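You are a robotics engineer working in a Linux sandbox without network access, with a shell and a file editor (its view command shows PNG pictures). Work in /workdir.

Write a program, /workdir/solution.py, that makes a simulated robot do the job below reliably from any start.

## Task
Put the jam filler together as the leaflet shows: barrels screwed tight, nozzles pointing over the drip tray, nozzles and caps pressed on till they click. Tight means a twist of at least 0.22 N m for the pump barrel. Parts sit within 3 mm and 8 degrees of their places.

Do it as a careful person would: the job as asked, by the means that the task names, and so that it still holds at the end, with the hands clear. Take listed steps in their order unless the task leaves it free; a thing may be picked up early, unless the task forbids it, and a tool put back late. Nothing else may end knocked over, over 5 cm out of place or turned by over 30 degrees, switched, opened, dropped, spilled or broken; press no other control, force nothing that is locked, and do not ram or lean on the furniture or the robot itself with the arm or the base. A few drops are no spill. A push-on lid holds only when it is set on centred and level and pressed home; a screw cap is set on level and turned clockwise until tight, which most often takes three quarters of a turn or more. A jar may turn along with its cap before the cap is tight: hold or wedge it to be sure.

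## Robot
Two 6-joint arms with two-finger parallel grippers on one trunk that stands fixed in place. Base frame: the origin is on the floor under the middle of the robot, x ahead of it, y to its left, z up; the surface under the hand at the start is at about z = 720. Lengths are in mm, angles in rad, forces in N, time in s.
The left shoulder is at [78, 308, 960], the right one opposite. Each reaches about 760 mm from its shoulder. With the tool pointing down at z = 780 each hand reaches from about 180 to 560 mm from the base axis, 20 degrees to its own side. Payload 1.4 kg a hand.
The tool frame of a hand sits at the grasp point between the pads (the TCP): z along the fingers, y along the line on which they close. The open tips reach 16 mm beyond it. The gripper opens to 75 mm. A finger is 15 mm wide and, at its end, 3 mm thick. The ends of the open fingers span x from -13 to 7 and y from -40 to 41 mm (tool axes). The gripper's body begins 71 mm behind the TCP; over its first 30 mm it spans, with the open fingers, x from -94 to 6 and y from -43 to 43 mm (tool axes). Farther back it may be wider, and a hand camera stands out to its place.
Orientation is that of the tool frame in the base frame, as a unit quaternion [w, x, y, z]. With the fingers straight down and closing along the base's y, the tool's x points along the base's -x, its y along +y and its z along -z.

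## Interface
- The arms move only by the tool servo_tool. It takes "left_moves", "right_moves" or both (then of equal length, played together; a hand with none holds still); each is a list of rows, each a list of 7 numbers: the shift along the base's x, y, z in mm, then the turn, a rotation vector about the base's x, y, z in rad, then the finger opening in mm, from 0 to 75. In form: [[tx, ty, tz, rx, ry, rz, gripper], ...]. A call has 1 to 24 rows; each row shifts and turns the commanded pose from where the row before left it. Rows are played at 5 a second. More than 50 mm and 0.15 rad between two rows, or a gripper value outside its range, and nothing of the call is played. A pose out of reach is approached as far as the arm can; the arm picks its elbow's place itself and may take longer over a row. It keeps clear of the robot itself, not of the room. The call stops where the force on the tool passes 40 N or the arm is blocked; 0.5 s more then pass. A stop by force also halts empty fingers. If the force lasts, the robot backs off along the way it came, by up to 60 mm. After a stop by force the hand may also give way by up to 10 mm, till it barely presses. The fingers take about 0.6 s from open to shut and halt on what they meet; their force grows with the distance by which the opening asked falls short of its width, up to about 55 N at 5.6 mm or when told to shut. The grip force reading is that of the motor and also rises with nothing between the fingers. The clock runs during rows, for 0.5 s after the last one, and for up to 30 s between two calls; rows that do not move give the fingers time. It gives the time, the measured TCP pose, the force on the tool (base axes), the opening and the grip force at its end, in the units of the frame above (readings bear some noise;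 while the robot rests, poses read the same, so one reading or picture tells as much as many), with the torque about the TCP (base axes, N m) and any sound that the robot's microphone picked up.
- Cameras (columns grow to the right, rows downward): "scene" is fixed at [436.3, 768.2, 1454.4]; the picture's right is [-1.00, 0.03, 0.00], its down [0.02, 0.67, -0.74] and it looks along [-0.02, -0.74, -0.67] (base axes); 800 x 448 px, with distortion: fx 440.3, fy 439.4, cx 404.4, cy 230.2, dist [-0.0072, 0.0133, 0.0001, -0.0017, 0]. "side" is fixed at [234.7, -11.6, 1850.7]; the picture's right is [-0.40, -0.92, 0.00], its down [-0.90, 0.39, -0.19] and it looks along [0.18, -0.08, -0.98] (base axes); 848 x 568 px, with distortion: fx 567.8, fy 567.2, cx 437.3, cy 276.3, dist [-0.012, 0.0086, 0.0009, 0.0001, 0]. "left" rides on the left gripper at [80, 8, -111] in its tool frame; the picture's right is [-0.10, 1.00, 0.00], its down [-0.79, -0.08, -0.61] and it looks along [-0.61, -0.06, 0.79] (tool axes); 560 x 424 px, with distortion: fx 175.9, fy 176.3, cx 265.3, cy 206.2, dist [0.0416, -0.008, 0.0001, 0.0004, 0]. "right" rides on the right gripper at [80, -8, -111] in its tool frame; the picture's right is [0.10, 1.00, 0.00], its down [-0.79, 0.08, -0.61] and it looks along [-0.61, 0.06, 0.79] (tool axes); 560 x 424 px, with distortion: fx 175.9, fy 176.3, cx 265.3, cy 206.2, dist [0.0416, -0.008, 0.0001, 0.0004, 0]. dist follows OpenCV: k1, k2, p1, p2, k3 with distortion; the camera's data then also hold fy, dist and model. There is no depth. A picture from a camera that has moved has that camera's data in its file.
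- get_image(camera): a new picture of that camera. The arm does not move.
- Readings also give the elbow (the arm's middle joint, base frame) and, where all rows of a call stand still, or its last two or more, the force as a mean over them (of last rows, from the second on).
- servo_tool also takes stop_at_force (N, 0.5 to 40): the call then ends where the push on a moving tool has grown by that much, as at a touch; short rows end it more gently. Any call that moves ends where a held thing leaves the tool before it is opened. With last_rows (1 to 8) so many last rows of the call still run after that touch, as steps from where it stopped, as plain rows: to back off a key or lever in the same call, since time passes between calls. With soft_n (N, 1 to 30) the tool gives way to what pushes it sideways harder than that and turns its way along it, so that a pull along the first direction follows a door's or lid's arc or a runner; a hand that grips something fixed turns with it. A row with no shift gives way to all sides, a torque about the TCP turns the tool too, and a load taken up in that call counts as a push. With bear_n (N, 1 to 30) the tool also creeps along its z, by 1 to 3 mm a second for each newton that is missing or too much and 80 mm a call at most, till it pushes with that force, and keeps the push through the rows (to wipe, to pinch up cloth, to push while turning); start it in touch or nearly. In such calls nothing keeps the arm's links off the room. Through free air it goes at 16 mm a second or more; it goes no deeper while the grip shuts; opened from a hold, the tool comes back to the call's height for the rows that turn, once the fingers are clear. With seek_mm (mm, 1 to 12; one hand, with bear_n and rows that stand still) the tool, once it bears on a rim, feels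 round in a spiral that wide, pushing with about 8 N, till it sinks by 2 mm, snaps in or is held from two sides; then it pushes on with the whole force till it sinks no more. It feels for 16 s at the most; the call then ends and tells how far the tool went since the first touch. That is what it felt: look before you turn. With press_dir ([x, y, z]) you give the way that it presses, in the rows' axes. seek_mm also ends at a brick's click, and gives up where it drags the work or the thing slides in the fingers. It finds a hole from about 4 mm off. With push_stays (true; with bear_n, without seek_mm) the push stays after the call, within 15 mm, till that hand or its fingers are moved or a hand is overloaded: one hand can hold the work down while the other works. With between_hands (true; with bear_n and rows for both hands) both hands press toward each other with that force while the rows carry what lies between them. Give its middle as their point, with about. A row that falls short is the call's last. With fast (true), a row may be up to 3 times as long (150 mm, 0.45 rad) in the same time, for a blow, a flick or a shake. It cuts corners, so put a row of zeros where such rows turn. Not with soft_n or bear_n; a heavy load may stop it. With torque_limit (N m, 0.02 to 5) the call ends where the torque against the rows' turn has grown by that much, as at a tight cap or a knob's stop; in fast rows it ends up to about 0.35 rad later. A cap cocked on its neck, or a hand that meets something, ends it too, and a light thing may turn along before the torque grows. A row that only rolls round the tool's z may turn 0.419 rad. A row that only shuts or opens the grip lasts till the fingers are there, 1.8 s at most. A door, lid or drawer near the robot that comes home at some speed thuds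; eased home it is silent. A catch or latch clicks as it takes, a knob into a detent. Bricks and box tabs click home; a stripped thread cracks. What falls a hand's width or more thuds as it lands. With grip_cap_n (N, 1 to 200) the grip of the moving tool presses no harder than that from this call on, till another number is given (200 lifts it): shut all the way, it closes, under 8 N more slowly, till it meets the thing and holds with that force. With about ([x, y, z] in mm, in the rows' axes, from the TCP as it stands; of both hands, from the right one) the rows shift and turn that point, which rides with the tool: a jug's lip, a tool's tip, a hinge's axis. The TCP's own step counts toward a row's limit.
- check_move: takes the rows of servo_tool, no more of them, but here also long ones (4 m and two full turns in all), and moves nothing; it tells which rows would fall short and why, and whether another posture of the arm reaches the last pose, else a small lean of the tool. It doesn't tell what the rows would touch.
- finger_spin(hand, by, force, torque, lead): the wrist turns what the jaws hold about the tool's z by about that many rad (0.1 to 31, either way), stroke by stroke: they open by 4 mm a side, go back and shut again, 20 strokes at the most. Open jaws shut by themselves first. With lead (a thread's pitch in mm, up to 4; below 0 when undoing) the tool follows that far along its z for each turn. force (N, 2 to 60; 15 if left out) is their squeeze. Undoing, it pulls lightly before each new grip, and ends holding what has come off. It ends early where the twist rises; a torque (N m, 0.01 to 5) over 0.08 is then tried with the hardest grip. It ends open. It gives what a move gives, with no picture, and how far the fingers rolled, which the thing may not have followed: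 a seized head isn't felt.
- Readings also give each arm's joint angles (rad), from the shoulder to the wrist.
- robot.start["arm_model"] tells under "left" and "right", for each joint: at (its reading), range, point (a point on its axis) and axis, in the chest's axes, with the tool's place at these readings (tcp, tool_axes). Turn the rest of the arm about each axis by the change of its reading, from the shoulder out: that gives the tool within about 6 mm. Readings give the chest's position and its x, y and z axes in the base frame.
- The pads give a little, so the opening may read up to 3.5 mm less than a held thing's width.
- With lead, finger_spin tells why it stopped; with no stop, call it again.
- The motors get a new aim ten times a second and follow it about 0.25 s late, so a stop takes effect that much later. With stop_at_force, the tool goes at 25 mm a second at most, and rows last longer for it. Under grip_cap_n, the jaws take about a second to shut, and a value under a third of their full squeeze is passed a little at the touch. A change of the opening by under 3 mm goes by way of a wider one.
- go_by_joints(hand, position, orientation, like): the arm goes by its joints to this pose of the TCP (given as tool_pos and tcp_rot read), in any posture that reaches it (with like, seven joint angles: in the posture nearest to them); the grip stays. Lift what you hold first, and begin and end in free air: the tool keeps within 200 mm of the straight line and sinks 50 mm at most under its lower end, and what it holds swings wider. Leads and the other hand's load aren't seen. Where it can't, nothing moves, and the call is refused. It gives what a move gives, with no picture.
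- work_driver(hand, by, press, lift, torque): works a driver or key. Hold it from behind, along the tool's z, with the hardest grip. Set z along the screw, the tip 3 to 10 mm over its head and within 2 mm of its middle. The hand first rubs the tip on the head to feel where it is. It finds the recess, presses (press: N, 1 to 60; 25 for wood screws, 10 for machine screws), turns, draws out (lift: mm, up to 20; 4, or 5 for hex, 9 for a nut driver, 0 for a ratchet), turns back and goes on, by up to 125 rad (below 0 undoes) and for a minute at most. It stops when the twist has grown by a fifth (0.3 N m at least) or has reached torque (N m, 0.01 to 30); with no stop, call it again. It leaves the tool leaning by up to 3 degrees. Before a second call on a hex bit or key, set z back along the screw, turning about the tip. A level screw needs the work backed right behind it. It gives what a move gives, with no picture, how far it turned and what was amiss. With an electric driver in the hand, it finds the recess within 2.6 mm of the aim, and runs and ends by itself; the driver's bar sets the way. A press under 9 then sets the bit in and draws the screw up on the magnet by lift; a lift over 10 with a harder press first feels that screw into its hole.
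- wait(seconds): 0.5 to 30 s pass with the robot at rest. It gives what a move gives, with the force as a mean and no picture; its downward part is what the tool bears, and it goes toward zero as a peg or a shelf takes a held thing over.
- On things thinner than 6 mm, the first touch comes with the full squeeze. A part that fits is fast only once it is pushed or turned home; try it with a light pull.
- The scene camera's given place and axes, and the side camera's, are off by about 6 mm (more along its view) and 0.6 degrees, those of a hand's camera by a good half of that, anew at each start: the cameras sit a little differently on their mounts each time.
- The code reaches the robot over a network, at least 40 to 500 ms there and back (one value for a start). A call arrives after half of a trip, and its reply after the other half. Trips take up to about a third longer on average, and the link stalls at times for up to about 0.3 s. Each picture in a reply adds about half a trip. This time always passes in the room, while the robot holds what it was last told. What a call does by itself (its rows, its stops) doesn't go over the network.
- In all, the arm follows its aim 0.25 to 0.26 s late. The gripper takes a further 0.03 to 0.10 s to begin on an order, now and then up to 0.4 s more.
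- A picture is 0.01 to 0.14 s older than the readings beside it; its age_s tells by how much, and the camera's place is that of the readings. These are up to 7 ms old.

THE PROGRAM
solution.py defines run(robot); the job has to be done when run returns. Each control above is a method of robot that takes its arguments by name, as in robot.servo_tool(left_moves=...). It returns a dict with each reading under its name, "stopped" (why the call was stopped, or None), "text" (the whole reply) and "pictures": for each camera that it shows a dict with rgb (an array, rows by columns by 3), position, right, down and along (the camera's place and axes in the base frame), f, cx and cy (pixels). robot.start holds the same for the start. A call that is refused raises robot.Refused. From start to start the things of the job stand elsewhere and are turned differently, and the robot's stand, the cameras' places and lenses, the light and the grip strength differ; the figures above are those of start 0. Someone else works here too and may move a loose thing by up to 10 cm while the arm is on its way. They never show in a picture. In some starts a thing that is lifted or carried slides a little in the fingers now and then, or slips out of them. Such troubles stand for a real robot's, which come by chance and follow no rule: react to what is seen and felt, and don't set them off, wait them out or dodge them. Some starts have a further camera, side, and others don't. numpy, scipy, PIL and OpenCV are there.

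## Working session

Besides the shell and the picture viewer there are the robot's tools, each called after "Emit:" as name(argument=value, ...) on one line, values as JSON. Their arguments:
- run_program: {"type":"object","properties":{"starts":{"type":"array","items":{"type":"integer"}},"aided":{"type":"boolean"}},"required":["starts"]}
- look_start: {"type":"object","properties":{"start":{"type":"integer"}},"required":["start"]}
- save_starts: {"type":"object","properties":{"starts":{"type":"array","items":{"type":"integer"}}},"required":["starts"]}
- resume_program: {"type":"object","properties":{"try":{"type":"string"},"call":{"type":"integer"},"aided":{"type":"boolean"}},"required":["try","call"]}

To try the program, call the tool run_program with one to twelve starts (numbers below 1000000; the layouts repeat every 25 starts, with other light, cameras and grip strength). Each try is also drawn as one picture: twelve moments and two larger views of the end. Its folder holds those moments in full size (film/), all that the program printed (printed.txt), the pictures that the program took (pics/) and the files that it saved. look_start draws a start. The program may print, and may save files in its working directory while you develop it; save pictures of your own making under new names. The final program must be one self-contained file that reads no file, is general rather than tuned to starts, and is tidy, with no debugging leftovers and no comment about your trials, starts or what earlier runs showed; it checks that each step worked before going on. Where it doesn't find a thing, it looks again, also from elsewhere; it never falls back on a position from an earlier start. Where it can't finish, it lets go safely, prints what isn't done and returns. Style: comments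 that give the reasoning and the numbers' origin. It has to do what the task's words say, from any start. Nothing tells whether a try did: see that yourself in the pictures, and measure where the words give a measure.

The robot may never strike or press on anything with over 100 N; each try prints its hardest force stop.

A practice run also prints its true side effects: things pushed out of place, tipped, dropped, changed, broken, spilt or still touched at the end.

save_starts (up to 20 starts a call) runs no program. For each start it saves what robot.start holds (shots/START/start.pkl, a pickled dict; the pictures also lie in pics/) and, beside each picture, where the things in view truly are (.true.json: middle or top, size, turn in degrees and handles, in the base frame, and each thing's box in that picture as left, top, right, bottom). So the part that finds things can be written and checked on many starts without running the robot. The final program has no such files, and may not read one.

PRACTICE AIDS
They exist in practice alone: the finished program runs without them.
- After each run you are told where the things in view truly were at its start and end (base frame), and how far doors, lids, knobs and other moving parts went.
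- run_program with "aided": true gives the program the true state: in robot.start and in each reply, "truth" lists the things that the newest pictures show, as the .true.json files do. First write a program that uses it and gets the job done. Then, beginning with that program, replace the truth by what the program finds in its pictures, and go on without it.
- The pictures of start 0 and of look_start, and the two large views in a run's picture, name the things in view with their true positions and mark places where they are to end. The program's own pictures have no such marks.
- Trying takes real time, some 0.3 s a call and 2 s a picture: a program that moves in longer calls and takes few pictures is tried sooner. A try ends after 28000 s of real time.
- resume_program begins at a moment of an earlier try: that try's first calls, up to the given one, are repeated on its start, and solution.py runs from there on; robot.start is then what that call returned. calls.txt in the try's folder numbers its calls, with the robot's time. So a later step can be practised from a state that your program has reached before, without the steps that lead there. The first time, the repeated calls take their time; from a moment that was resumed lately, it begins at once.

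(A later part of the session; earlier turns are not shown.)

```bash
cd /workdir; wc -l src/*.py dev/*.py solution.py; cat solution.py; tail -n 80 runs/016_start0/log.txt
```

```text
   145 src/m1_kin.py
   308 src/m2_shapes.py
   431 src/m3_world.py
   124 src/m4_find.py
   187 src/m5_plan.py
   150 src/m6_arms.py
    34 src/m7_sight.py
   255 src/m8_job.py
    67 dev/ba0.py
    56 dev/ba1.py
     8 dev/bases.py
    14 dev/calls.py
    20 dev/collect.py
    25 dev/err.py
    25 dev/err2.py
    54 dev/fing.py
   142 dev/geo.py
    21 dev/k0.py
    61 dev/kin.py
    15 dev/mv.py
    36 dev/prof.py
    60 dev/rig.py
     9 dev/show.py
    28 dev/t1.py
     4 dev/t2.py
    28 dev/t3.py
    30 dev/t4.py
    55 dev/util.py
    90 dev/x1.py
     8 solution.py
  2490 total
import sys; sys.path[:0]=['/workdir/src','/workdir/dev']
from rig import *
def run(robot):
    job=Job(Tap(robot)); job.sight.base=truth_init(job.arms)
    for i,step in enumerate(STEPS):
        job.arms.robot.checkpoint(job,f'{i}')
        try: job.fit_part(step)
        except Trouble as t: job.arms.robot.log('TROUBLE',t); return
231     home 1 [[-0.1, -0.2, 0.3]] [-1.   1.1 -1.5]
231   aimed t274 off[0.1 0.2] z68.2 lean[-0.3  0.1] part 49/0.85 base 101/0.70 F[-2.6, 2.9, 1.3] w43.7  | d[-1.2 -0.3] z70 tilt0
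232   pushed t276 off[-0.4  0.4] z60.3 lean[-0.1 -0.1] part 49/0.85 base 101/0.70 F[0.6, 0.1, 1.2] w43.7  | d[-0.8 -0.4] z62 tilt1
233   lowered t277 off[0.1 0.9] z48.1 lean[ 0.  -0.2] part 49/0.85 base 101/0.70 F[0.6, -0.1, 1.6] w43.7  | d[-1.2 -1. ] z50 tilt1
237   left t280 off[ 0.4 -0.4] z44.6 lean[0.2 0.4] part 33/0.89 base 114/0.85   | d[-0.8  0.3] z45 tilt0
237 == cp 7
237 ### 7 barrel left tilt 20 cost 0.3 at [346.4 245.9 720.5]
242     home 1 [[0.3, -0.2, 0.3]] [0. 0. 0.]
247 == cp 7a
254     home 5 [[0.5, -0.3, 1.3]] [ 2.5  2.7 -0.1]
262     home 7 [[0.4, -0.5, -0.1]] [0.9 2.5 2.1]
262   aimed t310 off[-0.4  0.5] z68.6 lean[ 0.  -0.1] part 65/0.65 base 70/0.72 F[2.4, -1.9, -1.3] w40.3  | d[ 1.  -0.7] z67 tilt3
263   pushed t312 off[-2.1  0.3] z61.8 lean[0.3 0.2] part 65/0.65 base 70/0.72 F[3.8, -1.9, 6.0] w40.3  | d[ 1.5 -0.7] z62 tilt0
265   on neck t313 off[0.  0.2] z63.2 lean[-1.2  2. ] part 67/0.60 base 66/0.81 F[-6.3, 4.1, -1.9] w40.3  | d[ 0.5 -1.7] z62 tilt0
272   stroke 136 M0.06  t327 off[ 0.2 -0. ] z61.1 lean[0.1 0. ] part 74/0.77 base 117/0.76   | d[-0.6 -0.3] z61 tilt0
279   stroke 135 M0.07  t343 off[0.2 0. ] z59.8 lean[0.1 0.1] part 75/0.76 base 114/0.74   | d[-0.7 -0.3] z60 tilt0
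286   stroke 136 M0.08  t359 off[ 0.3 -0. ] z58.5 lean[0.1 0.1] part 75/0.77 base 112/0.76   | d[-0.6 -0.4] z59 tilt0
293   stroke 136 M0.04  t375 off[ 0.3 -0. ] z57.4 lean[0.1 0.1] part 75/0.76 base 113/0.78   | d[-0.7 -0.3] z57 tilt0
300   stroke 136 M0.04  t391 off[ 0.3 -0.1] z56.2 lean[0.1 0.1] part 75/0.74 base 113/0.74   | d[-0.6 -0.3] z56 tilt0
307   stroke 136 M0.09  t406 off[ 0.4 -0.1] z55.1 lean[0.1 0.1] part 75/0.72 base 113/0.77   | d[-0.7 -0.4] z55 tilt0
314   stroke 136 M0.04  t423 off[ 0.4 -0.1] z54.1 lean[0.1 0.2] part 75/0.75 base 115/0.71   | d[-0.7 -0.3] z54 tilt0
321   stroke 135 M0.2  t439 off[ 0.4 -0.1] z52.8 lean[0.1 0.2] part 74/0.76 base 116/0.74   | d[-0.7 -0.4] z53 tilt0
328   stroke 22 M-0.09 the torque grew by the amount asked; the t452 off[ 0.4 -0.1] z51.8 lean[0.1 0.2] part 75/0.75 base 113/0.73   | d[-0.7 -0.4] z53 tilt0
336   stroke 25 M-0.02 the torque grew by the amount asked; the t463 off[ 0.4 -0.1] z51.8 lean[0.1 0.2] part 74/0.80 base 113/0.74   | d[-0.7 -0.5] z53 tilt0
340   left t466 off[ 0.7 -0. ] z51.3 lean[0.1 0.2] part 72/0.74 base 107/0.85   | d[-1.  -0.4] z53 tilt0
340 == cp 8
340 ### 8 barrel right tilt 40 cost 1.6 at [ 673.7 -128.8  718.9]
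343   LOW barrel part 75/0.50 base 65/0.59
345   LOW barrel part 72/0.54 base 57/0.49
348     home 3 [[-0.7, 0.3, -0.7]] [ 2.9  0.5 -1.8]
351   LOW held barrel part 62/0.52 base 63/0.60
353 == cp 8a
361     home 6 [[0.2, -0.5, 0.1]] [7.  1.7 4.7]
363     home 1 [[0.1, -0.1, -0.3]] [7.  1.7 4.7]
363   aimed t497 off[-0.1  0.1] z68.8 lean[-0.1  0.1] part 55/0.61 base 51/0.58 F[0.0, -1.1, -1.8] w40.9  | d[-2.1 -0.4] z69 tilt1
364   pushed t499 off[ 1.3 -0. ] z60.7 lean[-0.3  0.2] part 55/0.61 base 51/0.58 F[-0.3, 0.5, 1.0] w41.1  | d[-1.4 -0.5] z62 tilt0
366   on neck t500 off[0.1 0. ] z60.8 lean[0.9 0.4] part 54/0.58 base 52/0.57 F[5.3, 1.1, 1.0] w40.8  | d[-0.6 -0.5] z62 tilt0
370   LOW barrel part 74/0.55 base 70/0.67
373   stroke 136 M0.01  t515 off[-0.   0.2] z58.8 lean[-0.  -0.4] part 74/0.55 base 70/0.67   | d[ 0.4 -0.1] z61 tilt0
380   stroke 136 M0.02  t531 off[-0.   0.5] z57.8 lean[ 0.  -0.5] part 74/0.55 base 70/0.69   | d[0.3 0. ] z60 tilt0
387   stroke 136 M0.06  t546 off[-0.   0.6] z56.8 lean[ 0.  -0.6] part 74/0.57 base 67/0.69   | d[ 0.5 -0.1] z59 tilt0
394   stroke 136 M0.03  t561 off[-0.   0.8] z55.4 lean[ 0.  -0.7] part 74/0.55 base 68/0.68   | d[ 0.5 -0.1] z57 tilt0
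401   stroke 135 M0.06  t576 off[-0.   0.9] z54.4 lean[ 0.  -0.7] part 75/0.58 base 67/0.70   | d[ 0.4 -0.1] z56 tilt0
405   LOW barrel part 74/0.55 base 66/0.69
408   stroke 136 M0.06  t591 off[0. 1.] z53.1 lean[ 0.  -0.8] part 74/0.55 base 66/0.69   | d[ 0.3 -0.3] z55 tilt0
415   stroke 136 M0.06  t606 off[0. 1.] z52.2 lean[ 0.  -0.8] part 75/0.58 base 66/0.69   | d[ 0.3 -0.4] z54 tilt0
422   stroke 135 M0.23  t621 off[0.  1.1] z50.7 lean[ 0.  -0.8] part 72/0.57 base 66/0.68   | d[ 0.4 -0.3] z53 tilt0
426   LOW barrel part 71/0.53 base 67/0.68
429   stroke 5 M-0.02  the torque grew by the amount asked; th t633 off[0.  1.1] z49.4 lean[ 0.1 -0.8] part 71/0.53 base 67/0.68   | d[ 0.3 -0.4] z53 tilt0
437   stroke 5 M-0.08  the torque grew by the amount asked; th t642 off[0.  1.2] z49.6 lean[ 0.1 -0.8] part 71/0.56 base 68/0.65   | d[ 0.3 -0.4] z53 tilt0
441   left t645 off[0.4 0.1] z52.5 lean[ 0.1 -0.6] part 67/0.68 base 91/0.64   | d[0.1 1.2] z53 tilt0
441 == cp 9
441 ### 9 piston right tilt 30 cost 1.6 at [477.4  92.6 720.7]
448     home 3 [[0.3, 0.4, -0.1]] [ 1.7  0.6 -0.8]
453 == cp 9a
458     home 3 [[0.6, 1.3, 0.9]] [3.2 0.4 2.4]
467     home 8 [[-0.8, 0.8, -0.2]] [2.  1.1 3.1]
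467   aimed t674 off[ 0.8 -0.8] z125.2 lean[-0.2 -0.1] part 58/0.80 base 61/0.81 F[4.3, 2.5, 0.3] w12.7  | d[-3.1  0.5] z125 tilt0
468   pushed t676 off[0.2 0. ] z119.7 lean[-0.1 -0.1] part 58/0.80 base 61/0.81 F[0.9, 1.1, 0.8] w12.7  | d[-2.5 -0.4] z121 tilt0
476     home 6 [[1.3, -0.3, 0.7]] [3.4 0.9 2.8]
481     home 4 [[-0.2, 0.3, 0.4]] [2.8 0.6 1.7]
481   aimed t687 off[ 0.2 -0.3] z124.6 lean[-0.1 -0.2] part 58/0.70 base 62/0.81 F[3.5, 1.8, -1.0] w12.7  | d[-3.5 -0.1] z125 tilt0
482   pushed t688 off[-0.9 -0.7] z120.6 lean[-0.1 -0.2] part 58/0.70 base 62/0.81 F[-3.7, -1.3, 5.5] w12.7  | d[-3.4 -0.8] z123 tilt1
483   sought t694 off[3.7 1. ] z67.0 lean[-4.  -1.4] part 58/0.70 base 62/0.81 F[-1.7, -0.5, 3.7] w12.7  | d[-3.5 -0.5] z66 tilt5
484   lowered t695 off[4.3 0.2] z71.0 lean[-1.1  0.1] part 58/0.70 base 62/0.81 F[-2.8, -1.2, -0.4] w12.7  | d[-4.6  1. ] z72 tilt1
489   left t699 off[-0.  0.] z66.7 lean[0.  0.1] part 31/0.71 base 58/0.78   | d[-0.5  0.4] z67 tilt0
489 == cp 10
489 ### 10 piston right tilt 50 cost 3.1 at [580.7 140.6 720.4]
495     home 2 [[0.9, 0.6, -0.7]] [-0.   0.9 -0.8]
500 == cp 10a
506     home 4 [[1.2, 0.4, 1.1]] [3.1 1.3 2.6]
509     home 2 [[0.6, 0.1, 0.3]] [3.5 1.2 2.7]
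509   aimed t721 off[-0.6 -0.1] z124.7 lean[ 0.  -0.1] part 60/0.85 base 40/0.74 F[-1.4, -0.7, -0.5] w12.9  | d[-3.9 -1.3] z125 tilt2
510   pushed t722 off[2.3 1.2] z117.0 lean[-0.5 -0.2] part 60/0.85 base 40/0.74 F[0.5, 0.9, 0.7] w12.9  | d[-3.3 -0.5] z118 tilt1
511   lowered t725 off[3. 0.] z72.2 lean[-0.4 -0.2] part 60/0.85 base 40/0.74 F[0.3, 0.0, 1.2] w12.9  | d[-3.   0.7] z73 tilt1
515   left t729 off[ 0.2 -0.4] z66.7 lean[ 0.1 -0. ] part 27/0.93 base 40/0.79   | d[-0.5  0.8] z67 tilt0
515 == cp 11
515 ### 11 bar right tilt 25 cost 0.7 at [349.4 -50.8 720.3]
520     home 1 [[0.4, -0.9, -1.0]] [0. 0. 0.]
523 TROUBLE the bar wasn't gripped as meant
```

```bash
cd /workdir; cat src/m1_kin.py src/m2_shapes.py
```

```text
import cv2
import numpy as np
from scipy.spatial.transform import Rotation

HANDS = ("left", "right")
UP = np.array([0.0, 0.0, 1.0])
TABLE = 720.0                       # height of the work surface, from the task


# --------------------------------------------------------------------------
# Rigid motions, as 4 x 4 matrices (stacks of them where that saves loops)
# --------------------------------------------------------------------------

def turn(axis, angle):
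    """Rotation about the x (0), y (1) or z (2) axis."""
    angle = np.asarray(angle, float)
    i, j = (axis + 1) % 3, (axis + 2) % 3
    out = np.zeros(angle.shape + (4, 4))
    out[..., axis, axis] = out[..., 3, 3] = 1
    out[..., i, i] = out[..., j, j] = np.cos(angle)
    out[..., j, i] = np.sin(angle)
    out[..., i, j] = -np.sin(angle)
    return out


def shift(x, y=None, z=None):
    v = np.asarray(x, float) if y is None else np.stack(np.broadcast_arrays(x, y, z), -1)
    out = np.zeros(v.shape[:-1] + (4, 4)) + np.eye(4)
    out[..., :3, 3] = v
    return out


def motion(step):
    """The motion of a shift (3 numbers) and a rotation vector (3 more)."""
    out = shift(step[:3])
    out[:3, :3] = cv2.Rodrigues(np.array(step[3:6], float))[0]
    return out


def between(a, b):
    """Shift and rotation vector, in the outer frame's axes, that take pose a to pose b."""
    spin = Rotation.from_matrix(b[..., :3, :3] @ np.swapaxes(a[..., :3, :3], -1, -2))
    return np.concatenate([b[..., :3, 3] - a[..., :3, 3], spin.as_rotvec()], -1)


def stepped(pose, step):
    """The pose shifted, and turned about its own origin, in the outer frame's axes."""
    out = pose.copy()
    out[:3, :3] = motion(step)[:3, :3] @ pose[:3, :3]
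    out[:3, 3] += step[:3]
    return out


def inv(pose):
    return np.linalg.inv(pose)


def apply(pose, points):
    return np.asarray(points, float) @ np.swapaxes(pose[..., :3, :3], -1, -2) + (
        pose[:3, 3] if pose.ndim == 2 else pose[..., None, :3, 3])


def yaw_of(pose):
    return np.arctan2(pose[..., 1, 0], pose[..., 0, 0])


def lean_of(pose):
    return float(np.arccos(np.clip(pose[2, 2], -1, 1)))


def wrap(angle):
    return (angle + np.pi) % (2 * np.pi) - np.pi


def norm(v):
    return np.linalg.norm(v, axis=-1)


DOWN = np.diag([-1.0, 1.0, -1.0, 1.0])


def tool(heading, tilt):
    """Fingers leaning by tilt from straight down toward heading; they close on a level line."""
    return turn(2, heading) @ turn(1, -np.asarray(tilt)) @ DOWN


# --------------------------------------------------------------------------
# Arm kinematics. The lengths and joint ranges are those of robot.start["arm_model"].
# --------------------------------------------------------------------------

SIDE = {"left": 1.0, "right": -1.0}
UPPER, FORE, WRIST = 264.0, (245.0, 60.0), 74.0
WRIST_TO_TCP = np.array([44.0, 0.0, 166.3])
JOINT_LOW = np.array([-2.583, -1.536, 0.035, -1.536, 0.035, -2.059])
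JOINT_HIGH = np.array([3.019, 2.059, 3.054, 1.536, 3.107, 2.059])
JOINT_AXES = (2, 1, 1, 1, 0, 2)


def shoulder(hand):
    return np.array([60.0, 300.0 * SIDE[hand], 960.0])


def chain(hand, q):
    """The frames of the six joints, and last that of the tool."""
    s, q = SIDE[hand], np.asarray(q, float)
    steps = ((shoulder(hand), -s * q[..., 0]), ((20, 0, 0), q[..., 1]),
             ((0, 0, UPPER), q[..., 2] - np.pi / 2), ((FORE[0], 0, FORE[1]), q[..., 3] - np.pi / 2),
             ((0, 0, -WRIST), s * (q[..., 4] - np.pi / 2)), ((0, 0, 0), s * q[..., 5]))
    frames = [np.eye(4)]
    for axis, (offset, angle) in zip(JOINT_AXES, steps):
        frames.append(frames[-1] @ shift(offset) @ turn(axis, angle))
    return frames[1:] + [frames[-1] @ DOWN @ shift(WRIST_TO_TCP)]


def forward(hand, q):
    return chain(hand, q)[-1]


def joint_lines(hand, frames):
    """A point on each joint's axis, and the axis."""
    s = SIDE[hand]
    axes = [f[..., :3, a] * k for f, a, k in zip(frames, JOINT_AXES, (-s, 1, 1, 1, s, s))]
    return np.stack([f[..., :3, 3] for f in frames[:6]], -2), np.stack(axes, -2)


def inverse(hand, pose):
    """Joint angles with the elbow up, and how far (rad) they keep from every limit."""
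    s = SIDE[hand]
    wrist = pose[..., :3, 3] - pose[..., :3, :3] @ WRIST_TO_TCP - shoulder(hand)
    swing = np.arctan2(wrist[..., 1], wrist[..., 0])
    m = turn(2, -swing) @ pose @ DOWN
    pitch = np.arctan2(m[..., 0, 2], m[..., 2, 2])
    u = np.hypot(wrist[..., 0], wrist[..., 1]) - 20 + WRIST * np.sin(pitch)
    z = wrist[..., 2] + WRIST * np.cos(pitch)
    fore = np.hypot(*FORE)
    cos = (u * u + z * z - UPPER ** 2 - fore ** 2) / (2 * UPPER * fore)
    bend = np.arccos(np.clip(cos, -1, 1))
    q2 = np.arctan2(u, z) - np.arctan2(fore * np.sin(bend), UPPER + fore * np.cos(bend))
    q3 = bend + np.arctan2(FORE[1], FORE[0])
    q = np.stack([-s * swing, q2, q3, pitch - q2 - q3 + np.pi,
                  np.pi / 2 - s * np.arcsin(np.clip(m[..., 1, 2], -1, 1)),
                  s * np.arctan2(m[..., 1, 0], m[..., 1, 1])], -1)
    # A nearly straight elbow is a limit too: there small steps of the tool need large ones of the joints.
    room = np.minimum(np.minimum(q - JOINT_LOW, JOINT_HIGH - q).min(-1), bend - 0.2)
    return q, np.where(cos > 1, 0.8 - cos, room)
from m1_kin import *  #DEV
import sys  #DEV
from functools import cached_property
from scipy.spatial import ConvexHull


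# --------------------------------------------------------------------------
# What the things look like. All sizes are measured from pictures of them.
# --------------------------------------------------------------------------

# For each paint, the change of colour on entering it from something grey. The three colours' rows are nearly
# at right angles to the colour itself, so shading on the part hardly shifts its edge. Steel mirrors the room,
# so any change counts there.
RED, GREEN, BLUE, DARK, LIGHT, STEEL = range(6)
PAINTS = np.array([[0.33, -0.45, -0.47], [-0.53, 0.46, -0.50], [-0.66, -0.30, 0.42],
                   [-1 / 3] * 3, [1 / 3] * 3, [0, 0, 0]], np.float32)


class Shape:
    """Edges to look for, spots of known colour, and solids that hide things and are in the way."""

    def __init__(self, paint=STEEL):
        self.paint = paint
        self.edges = np.zeros((0, 20))
        self.tubes, self.hulls = [], []
        self.spots = np.zeros((0, 3))
        self.corners = np.zeros((0, 3))
        self.labels = []  #DEV

    def edge(self, paint, points, along, step, faces=(0, 0), radius=0.0, slope=0.0, side=0,
             trust=1.0, crease=0.0, sink=0.0):
        """Points of an edge between two faces or, with side, of the outline of a rod of that radius.

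        An edge counts by trust where it is an outline. Where both its faces show it counts by crease,
        and seems sunk into the material by its rounding.
        """
        n = len(points)
        vectors = [np.broadcast_to(v, (n, 3)) for v in (points, along, *faces)]
        numbers = [np.broadcast_to(v, n) for v in (radius, slope, side, step, paint, trust, crease, sink)]
        f = sys._getframe(1); names = []  #DEV
        while f.f_code.co_name in ("line", "rim", "flanks", "tube", "box"): names.append(f.f_code.co_name); f = f.f_back  #DEV
        self.labels += [f"{f.f_lineno}:{names[0] if names else ''} z{np.mean(np.asarray(points)[:, 2]):.0f} " + (f"r{np.ptp(np.asarray(points)[:, 0]) / 2:.0f}" if names[:1] == ["rim"] else f"r{np.mean(radius):.0f}" if side else str(np.round(faces[1])))] * n  #DEV
        self.edges = np.vstack([self.edges, np.column_stack(vectors + numbers)])

    def line(self, paint, a, b, faces, **more):
        a, b = np.array(a, float), np.array(b, float)
        n = max(2, int(norm(b - a) / 5))
        t = np.arange(1, n + 1)[:, None] / (n + 1)
        self.edge(paint, a + t * (b - a), (b - a) / norm(b - a), norm(b - a) / n, faces, **more)

    def rim(self, paint, r, z, up=1, out=1, at=(0, 0), radius=0.0, **more):
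        """A level circle between a face that looks up (or down) and a wall that looks out (or in)."""
        n = int(12 + r)
        a = (np.arange(n) + 0.5) * 2 * np.pi / n
        radial = np.column_stack([np.cos(a), np.sin(a), 0 * a])
        self.edge(paint, (r - out * radius) * radial + (*at, z - up * radius), np.cross(UP, radial),
                  2 * np.pi * r / n, (up * UP, out * radial), radius, **more)

    def flanks(self, paint, a, b, r0, r1=None, **more):
        a, b, r1 = np.array(a, float), np.array(b, float), r0 if r1 is None else r1
        length = norm(b - a)
        n = max(1, int(length / 4))
        t = np.arange(1, n + 1) / (n + 1)
        for side in (-1, 1):
            self.edge(paint, a + t[:, None] * (b - a), (b - a) / length, length / n,
                      radius=r0 + t * (r1 - r0), slope=(r1 - r0) / length, side=side, **more)

    def tube(self, paint, r, z0, z1, bore=0.0, at=(0, 0), show="top side foot", radius=0.0, **more):
        self.tubes.append((*at, bore, r, z0, z1))
        self.corners = np.vstack([self.corners] + [
            (at[0] + r * np.cos(a), at[1] + r * np.sin(a), z)
            for a in np.arange(12) * np.pi / 6 for z in (z0, z1)])
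        if "top" in show:
            self.rim(paint, r, z1, at=at, radius=radius, **more)
        if "foot" in show:
            self.rim(paint, r, z0, up=-1, at=at, radius=min(radius, 1.0), **more)
        if "side" in show:
            self.flanks(paint, (*at, z0), (*at, z1), r, **more)

    def hull(self, points):
        self.hulls.append(np.unique(ConvexHull(points).equations.round(6), axis=0))
        self.corners = np.vstack([self.corners, points])

    def box(self, paint, xs, ys, zs, show="", radius=0.0, **more):
        self.hull([(x, y, z) for x in xs for y in ys for z in zs])
        x0, x1, y0, y1 = xs[0] + radius, xs[1] - radius, ys[0] + radius, ys[1] - radius
        sides = (((x0, y0), (x1, y0), (0, -1, 0)), ((x0, y1), (x1, y1), (0, 1, 0)),
                 ((x0, y0), (x0, y1), (-1, 0, 0)), ((x1, y0), (x1, y1), (1, 0, 0)))
        for name, z, face in (("top", zs[1] - radius, UP), ("foot", zs[0] + radius, -UP)):
            for a, b, normal in sides if name in show else ():
                self.line(paint, (*a, z), (*b, z), (face, np.array(normal)), radius=radius, **more)

    @cached_property
    def ball(self):
        """The middle and radius of a ball round the solids."""
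        middle = (self.corners.min(0) + self.corners.max(0)) / 2
        return middle, norm(self.corners - middle).max() + 2

    def ring_of_spots(self, r, z, n=8):
        a = np.arange(n) * 2 * np.pi / n
        self.spots = np.column_stack([r * np.cos(a), r * np.sin(a), np.full(n, z)])

    def outline(self, eye):
        """For an eye in the shape's frame: the edge points, their tangents and outward normals,
        paints and weights."""
        e = self.edges
        centre, along, face1, face2 = e[:, 0:3], e[:, 3:6], e[:, 6:9], e[:, 9:12]
        radius, slope, side, _, paint, trust, crease, sink = e[:, 12:].T
        sight = eye - centre
        height = (sight * along).sum(1)
        toward = sight - height[:, None] * along
        distance = norm(toward) + 1e-9
        toward /= distance[:, None]
        across = np.cross(along, toward)
        shown = np.where(side != 0, 1, ((sight * face1).sum(1) > 0) * 1 + ((sight * face2).sum(1) > 0))
        side = np.where(side != 0, side, np.sign((across * (face1 + face2)).sum(1)))
        cos = np.clip((radius + slope * height) / distance, -1, 1)
        out = cos[:, None] * toward + (side * np.sqrt(1 - cos * cos))[:, None] * across
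        both = (shown == 2)[:, None]
        points = centre + np.where(both, (radius - sink)[:, None] * (face1 + face2), radius[:, None] * out)
        return (points, along + slope[:, None] * out, np.where(both, face2 - face1, out),
                paint.astype(int), np.choose(shown, (0, trust, crease)))

    def hides(self, eye, points, skin=1.0):
        """Which points lie behind or inside the solids, these being thinner by skin."""
        ray = points - eye
        ray[np.abs(ray) < 1e-9] = 1e-9
        hit = np.zeros(len(points), bool)
        flat = (ray[:, :2] ** 2).sum(1)
        for x, y, bore, r, z0, z1 in self.tubes:
            a, b = (z0 + skin - eye[2]) / ray[:, 2], (z1 - skin - eye[2]) / ray[:, 2]
            enter, leave = np.maximum(np.minimum(a, b), 0), np.minimum(np.maximum(a, b), 1)
            off = eye[:2] - (x, y)
            half = ray[:, :2] @ off
            near, first, last = (flat * t * t + 2 * half * t + off @ off
                                 for t in (np.clip(-half / flat, enter, leave), enter, leave))
            in_wall = (bore == 0) | (np.maximum(first, last) > (bore + skin) ** 2)
            hit |= (enter < leave) & (near < (r - skin) ** 2) & in_wall
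        for planes in self.hulls:
            rate = ray @ planes[:, :3].T
            t = -(planes[:, :3] @ eye + planes[:, 3] + skin) / np.where(rate == 0, 1e-9, rate)
            hit |= np.where(rate < 0, t, 0).max(1).clip(0) < np.where(rate >= 0, t, 1).min(1).clip(None, 1)
        return hit

    def distance(self, points):
        """How far the points lie outside the solids (below zero: inside)."""
        gap = np.full(len(points), np.inf)
        for x, y, bore, r, z0, z1 in self.tubes:
            rho = np.hypot(points[:, 0] - x, points[:, 1] - y)
            a = np.maximum(rho - r, bore - rho) if bore else rho - r
            b = np.maximum(points[:, 2] - z1, z0 - points[:, 2])
            gap = np.minimum(gap, np.where((a > 0) & (b > 0), np.hypot(a, b), np.maximum(a, b)))
        for planes in self.hulls:
            gap = np.minimum(gap, (points @ planes[:, :3].T + planes[:, 3]).max(1))
        return gap


# The filler's base has its origin on the table midway between the two necks, x away from the robot.
NECKS = ((0.0, 60.0), (0.0, -60.0))
NOZZLE_SOCKETS = ((-40.0, 22.0), (-40.0, -22.0))
HOPPER_SOCKET = (72.0, 0.0)
# The rack has its origin under the hopper.
NOZZLE_HOLDERS = ((-75.0, 55.0), (-75.0, -55.0))


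def part_shapes():
    shapes = {}

    s = shapes["base"] = Shape(LIGHT)
    s.box(LIGHT, (-123.3, 108.5), (-99.5, 99.5), (0, 11.5), "top", radius=1, trust=0.3)
    s.box(LIGHT, (-57, 100), (-87.7, 87.7), (14, 44), "top", radius=2, crease=0.3, sink=1.2)
    for places, r, bore, top in ((NECKS, 16.5, 12.3, 66), (NOZZLE_SOCKETS, 10.6, 6.1, 58.3),
                                 ((HOPPER_SOCKET,), 22.3, 17, 64)):
        for at in places:
            s.tube(STEEL, r, 44, top, bore, at, "top side", trust=0.25)
            s.rim(LIGHT, bore, top, out=-1, at=at, crease=0.7, sink=0.65)
    for y in (-60, 60):
        s.box(LIGHT, (-106, -71), (y - 3, y + 3), (14, 16.8), "top", trust=0.6)
    for x in (-118.5, -59):
        s.box(LIGHT, (x - 2.8, x + 2.8), (-29.5, 29.5), (14, 17), "top", trust=0.6)

    # What stands round the base and is only to be kept clear of: the walls, the leaflet, a tray of tarts.
    s = shapes["room"] = Shape()
    s.box(STEEL, (-600, 600), (-700, -620), (0, 900))
    s.box(STEEL, (470, 600), (-700, 900), (0, 900))
    s.hull([(x, y, z) for y in (-225, 250) for x, z in ((205, 0), (340, 265), (400, 265), (400, 0))])
    s.box(STEEL, (-250, 200), (590, 800), (0, 35))

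    s = shapes["rack"] = Shape(RED)         # it is told by the nozzles that stand in it
    s.spots = np.array([(x + a, y + b, 34.0) for x, y in NOZZLE_HOLDERS for a in (-4, 4) for b in (-4, 4)])
    s.box(DARK, (-99.3, 40.3), (-85.8, 85.8), (-0.8, 6), "top foot", trust=0.4)
    s.tube(DARK, 21.6, 6, 30, show="")
    for at in NOZZLE_HOLDERS:
        s.tube(DARK, 10, 6, 22, at=at, show="")

    s = shapes["tray"] = Shape(DARK)
    s.box(DARK, (-52, 52), (-22.8, 22.8), (0, 3), "foot")
    for sign in (-1, 1):
        s.box(DARK, sorted((52.5 * sign, 55 * sign)), (-25, 25), (2, 18))
        s.box(DARK, (-55, 55), sorted((22.5 * sign, 25 * sign)), (2, 18))
        s.line(DARK, (55 * sign, -22, 18), (55 * sign, 22, 18), (UP, (sign, 0, 0)))
        s.line(DARK, (-52, 25 * sign, 18), (52, 25 * sign, 18), (UP, (0, sign, 0)))
    s.spots = np.array([(x, y, 10.0) for x in (-45, -15, 15, 45) for y in (-16, 16)])

    s = shapes["nozzle"] = Shape(RED)
    s.tube(STEEL, 5, 0, 13, show="")
    s.tube(RED, 10.2, 13, 34)
    s.box(STEEL, (-63.5, -10), (-3.5, 3.5), (20.5, 27.5))
    s.flanks(STEEL, (-12, 0, 24), (-57, 0, 24), 3.7)
    s.ring_of_spots(5, 24, 5)

    s = shapes["valve"] = Shape(GREEN)
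    s.tube(GREEN, 11.3, 0.3, 10, radius=0.7)
    s.tube(GREEN, 6.6, 10, 20, show="top side", radius=0.7)
    s.ring_of_spots(6, 7, 5)

    s = shapes["ring"] = Shape(RED)
    s.tube(RED, 22.8, 0, 8, 17.3, radius=1)
    s.rim(RED, 17.2, 8, out=-1, radius=1)
    s.rim(RED, 17.2, 0, up=-1, out=-1, radius=1)
    s.ring_of_spots(20, 4, 10)

    s = shapes["barrel"] = Shape()
    s.tube(STEEL, 23.2, 0, 17, 17, show="side foot", trust=0.4)
    s.rim(DARK, 22.6, 17.9, trust=0, crease=0.6)
    s.tube(STEEL, 20.8, 17, 70, 17, show="side")
    s.rim(STEEL, 20.8, 70, trust=0.4)
    s.rim(LIGHT, 17.4, 70, out=-1, crease=1, sink=0.65)

    s = shapes["piston"] = Shape(BLUE)
    s.tube(BLUE, 16.2, 0, 15.7, radius=0.7)
    s.tube(STEEL, 7, 15.5, 74.6, show="top side")
    s.tube(STEEL, 4, 74.6, 98, show="side")
    s.ring_of_spots(12, 7)

    s = shapes["bar"] = Shape(RED)
    s.box(STEEL, (-75, 75), (-11, 11), (0, 8), "top", crease=0.5)
    s.box(STEEL, (-75, 75), (-10.8, 10.8), (0, 8), "foot", trust=0.4)
    s.box(RED, (-29.6, 29.6), (-10.2, 10.2), (8, 24), "top foot", radius=1)
    for x in (-60, 60):
        s.rim(LIGHT, 4.8, 8.2, out=-1, at=(x, 0), crease=1)
    s.spots = np.array([(x, y, 16.0) for x in (-24, -8, 8, 24) for y in (-5, 5)])

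    s = shapes["cap"] = Shape(DARK)
    s.tube(DARK, 11.3, 0, 21.5, radius=3)
    s.ring_of_spots(5, 11, 5)

    s = shapes["hopper"] = Shape()
    s.tube(STEEL, 16.2, 0, 18.5, show="side foot")
    s.tube(STEEL, 24, 23, 33, show="")
    s.tube(STEEL, 35, 31, 42, show="")
    s.flanks(STEEL, (0, 0, 18.5), (0, 0, 41.5), 16.2, 45)
    s.tube(STEEL, 45, 41.5, 118, 42.5, crease=0.3)

    s = shapes["follower"] = Shape(GREEN)
    s.tube(GREEN, 40.3, 0, 4.3, show="top foot")
    s.tube(GREEN, 4.9, 4, 43, show="side", trust=0.3)
    s.tube(GREEN, 8.4, 43, 59.6, radius=1.5)
    s.ring_of_spots(33, 2, 12)

    s = shapes["lid"] = Shape(BLUE)
    s.tube(BLUE, 38.2, 0, 7, show="foot")
    s.tube(BLUE, 47.7, 7, 11.5, show="top foot")
    s.tube(BLUE, 9.3, 11.5, 32, show="top side", trust=0.3)
    s.ring_of_spots(40, 9, 12)
    return shapes


# A finger, by levels along the tool's z: (z, how far it reaches back in x, its thickness).
# Its front is flat at x = 7 and its pad lies at half the opening.
FINGER = ((16, -6, 2.5), (14, -6.7, 2.5), (-2, -20.1, 4.3), (-20, -33.5, 9), (-34, -55, 15.3), (-58, -90, 25))


def gripper_shapes():
    shapes = {}
    for sign in (-1, 1):
        s = shapes["finger", sign] = Shape(DARK)
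        for levels in (FINGER[:4], FINGER[3:]):
            s.hull([(x, sign * y, z) for z, back, thick in levels
                    for x in (8.5, back - 2) for y in (-1.3, thick + 2)])
        outer = [(7, sign * y, z) for y, z in ((2.0, 14), (4.8, -4), (8.3, -18), (15.3, -34), (21.8, -50))]
        inner = [(back, 0, z) for z, back, _ in FINGER[1:4]]
        for a, b in zip(outer, outer[1:]):
            s.line(DARK, a, b, ((1, 0, 0), (0, sign, 0.3)))
        for a, b in zip(inner, inner[1:]):
            s.line(DARK, a, b, ((0, -sign, 0), (-0.7, 0, 0.7)))
    s = shapes["palm"] = Shape(DARK)
    s.box(DARK, (-94, 9), (-48, 48), (-90, -58))
    s.tube(DARK, 32, -190, -85, at=(-44, 0), show="")
    s.flanks(DARK, (-44, 0, -88), (-44, 0, -108), 28.17)
    for sign in (-1, 1):
        s.line(DARK, (-20, sign * 36.8, -85), (-55, sign * 36.8, -85), (-UP, (0, sign, 0)))

    # The links, in the frames of their joints, only as things in the way.
    s = shapes["upper arm"] = Shape()
    s.box(STEEL, (-45, 45), (-55, 55), (-45, UPPER + 45))
    s = shapes["forearm"] = Shape()
    s.box(STEEL, (-40, FORE[0] + 35), (-45, 45), (10, 100))
    s = shapes["wrist"] = Shape()
    s.box(STEEL, (-40, 100), (-40, 40), (-WRIST - 35, 35))
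    s = shapes["trunk"] = Shape()
    s.box(STEEL, (-135, 135), (-420, 420), (845, 910))
    s.tube(STEEL, 70, 0, 1300, show="")
    return shapes


SHAPES = {**part_shapes(), **gripper_shapes()}
ROUND = ("valve", "ring", "barrel", "piston", "cap", "hopper", "follower", "lid")
```

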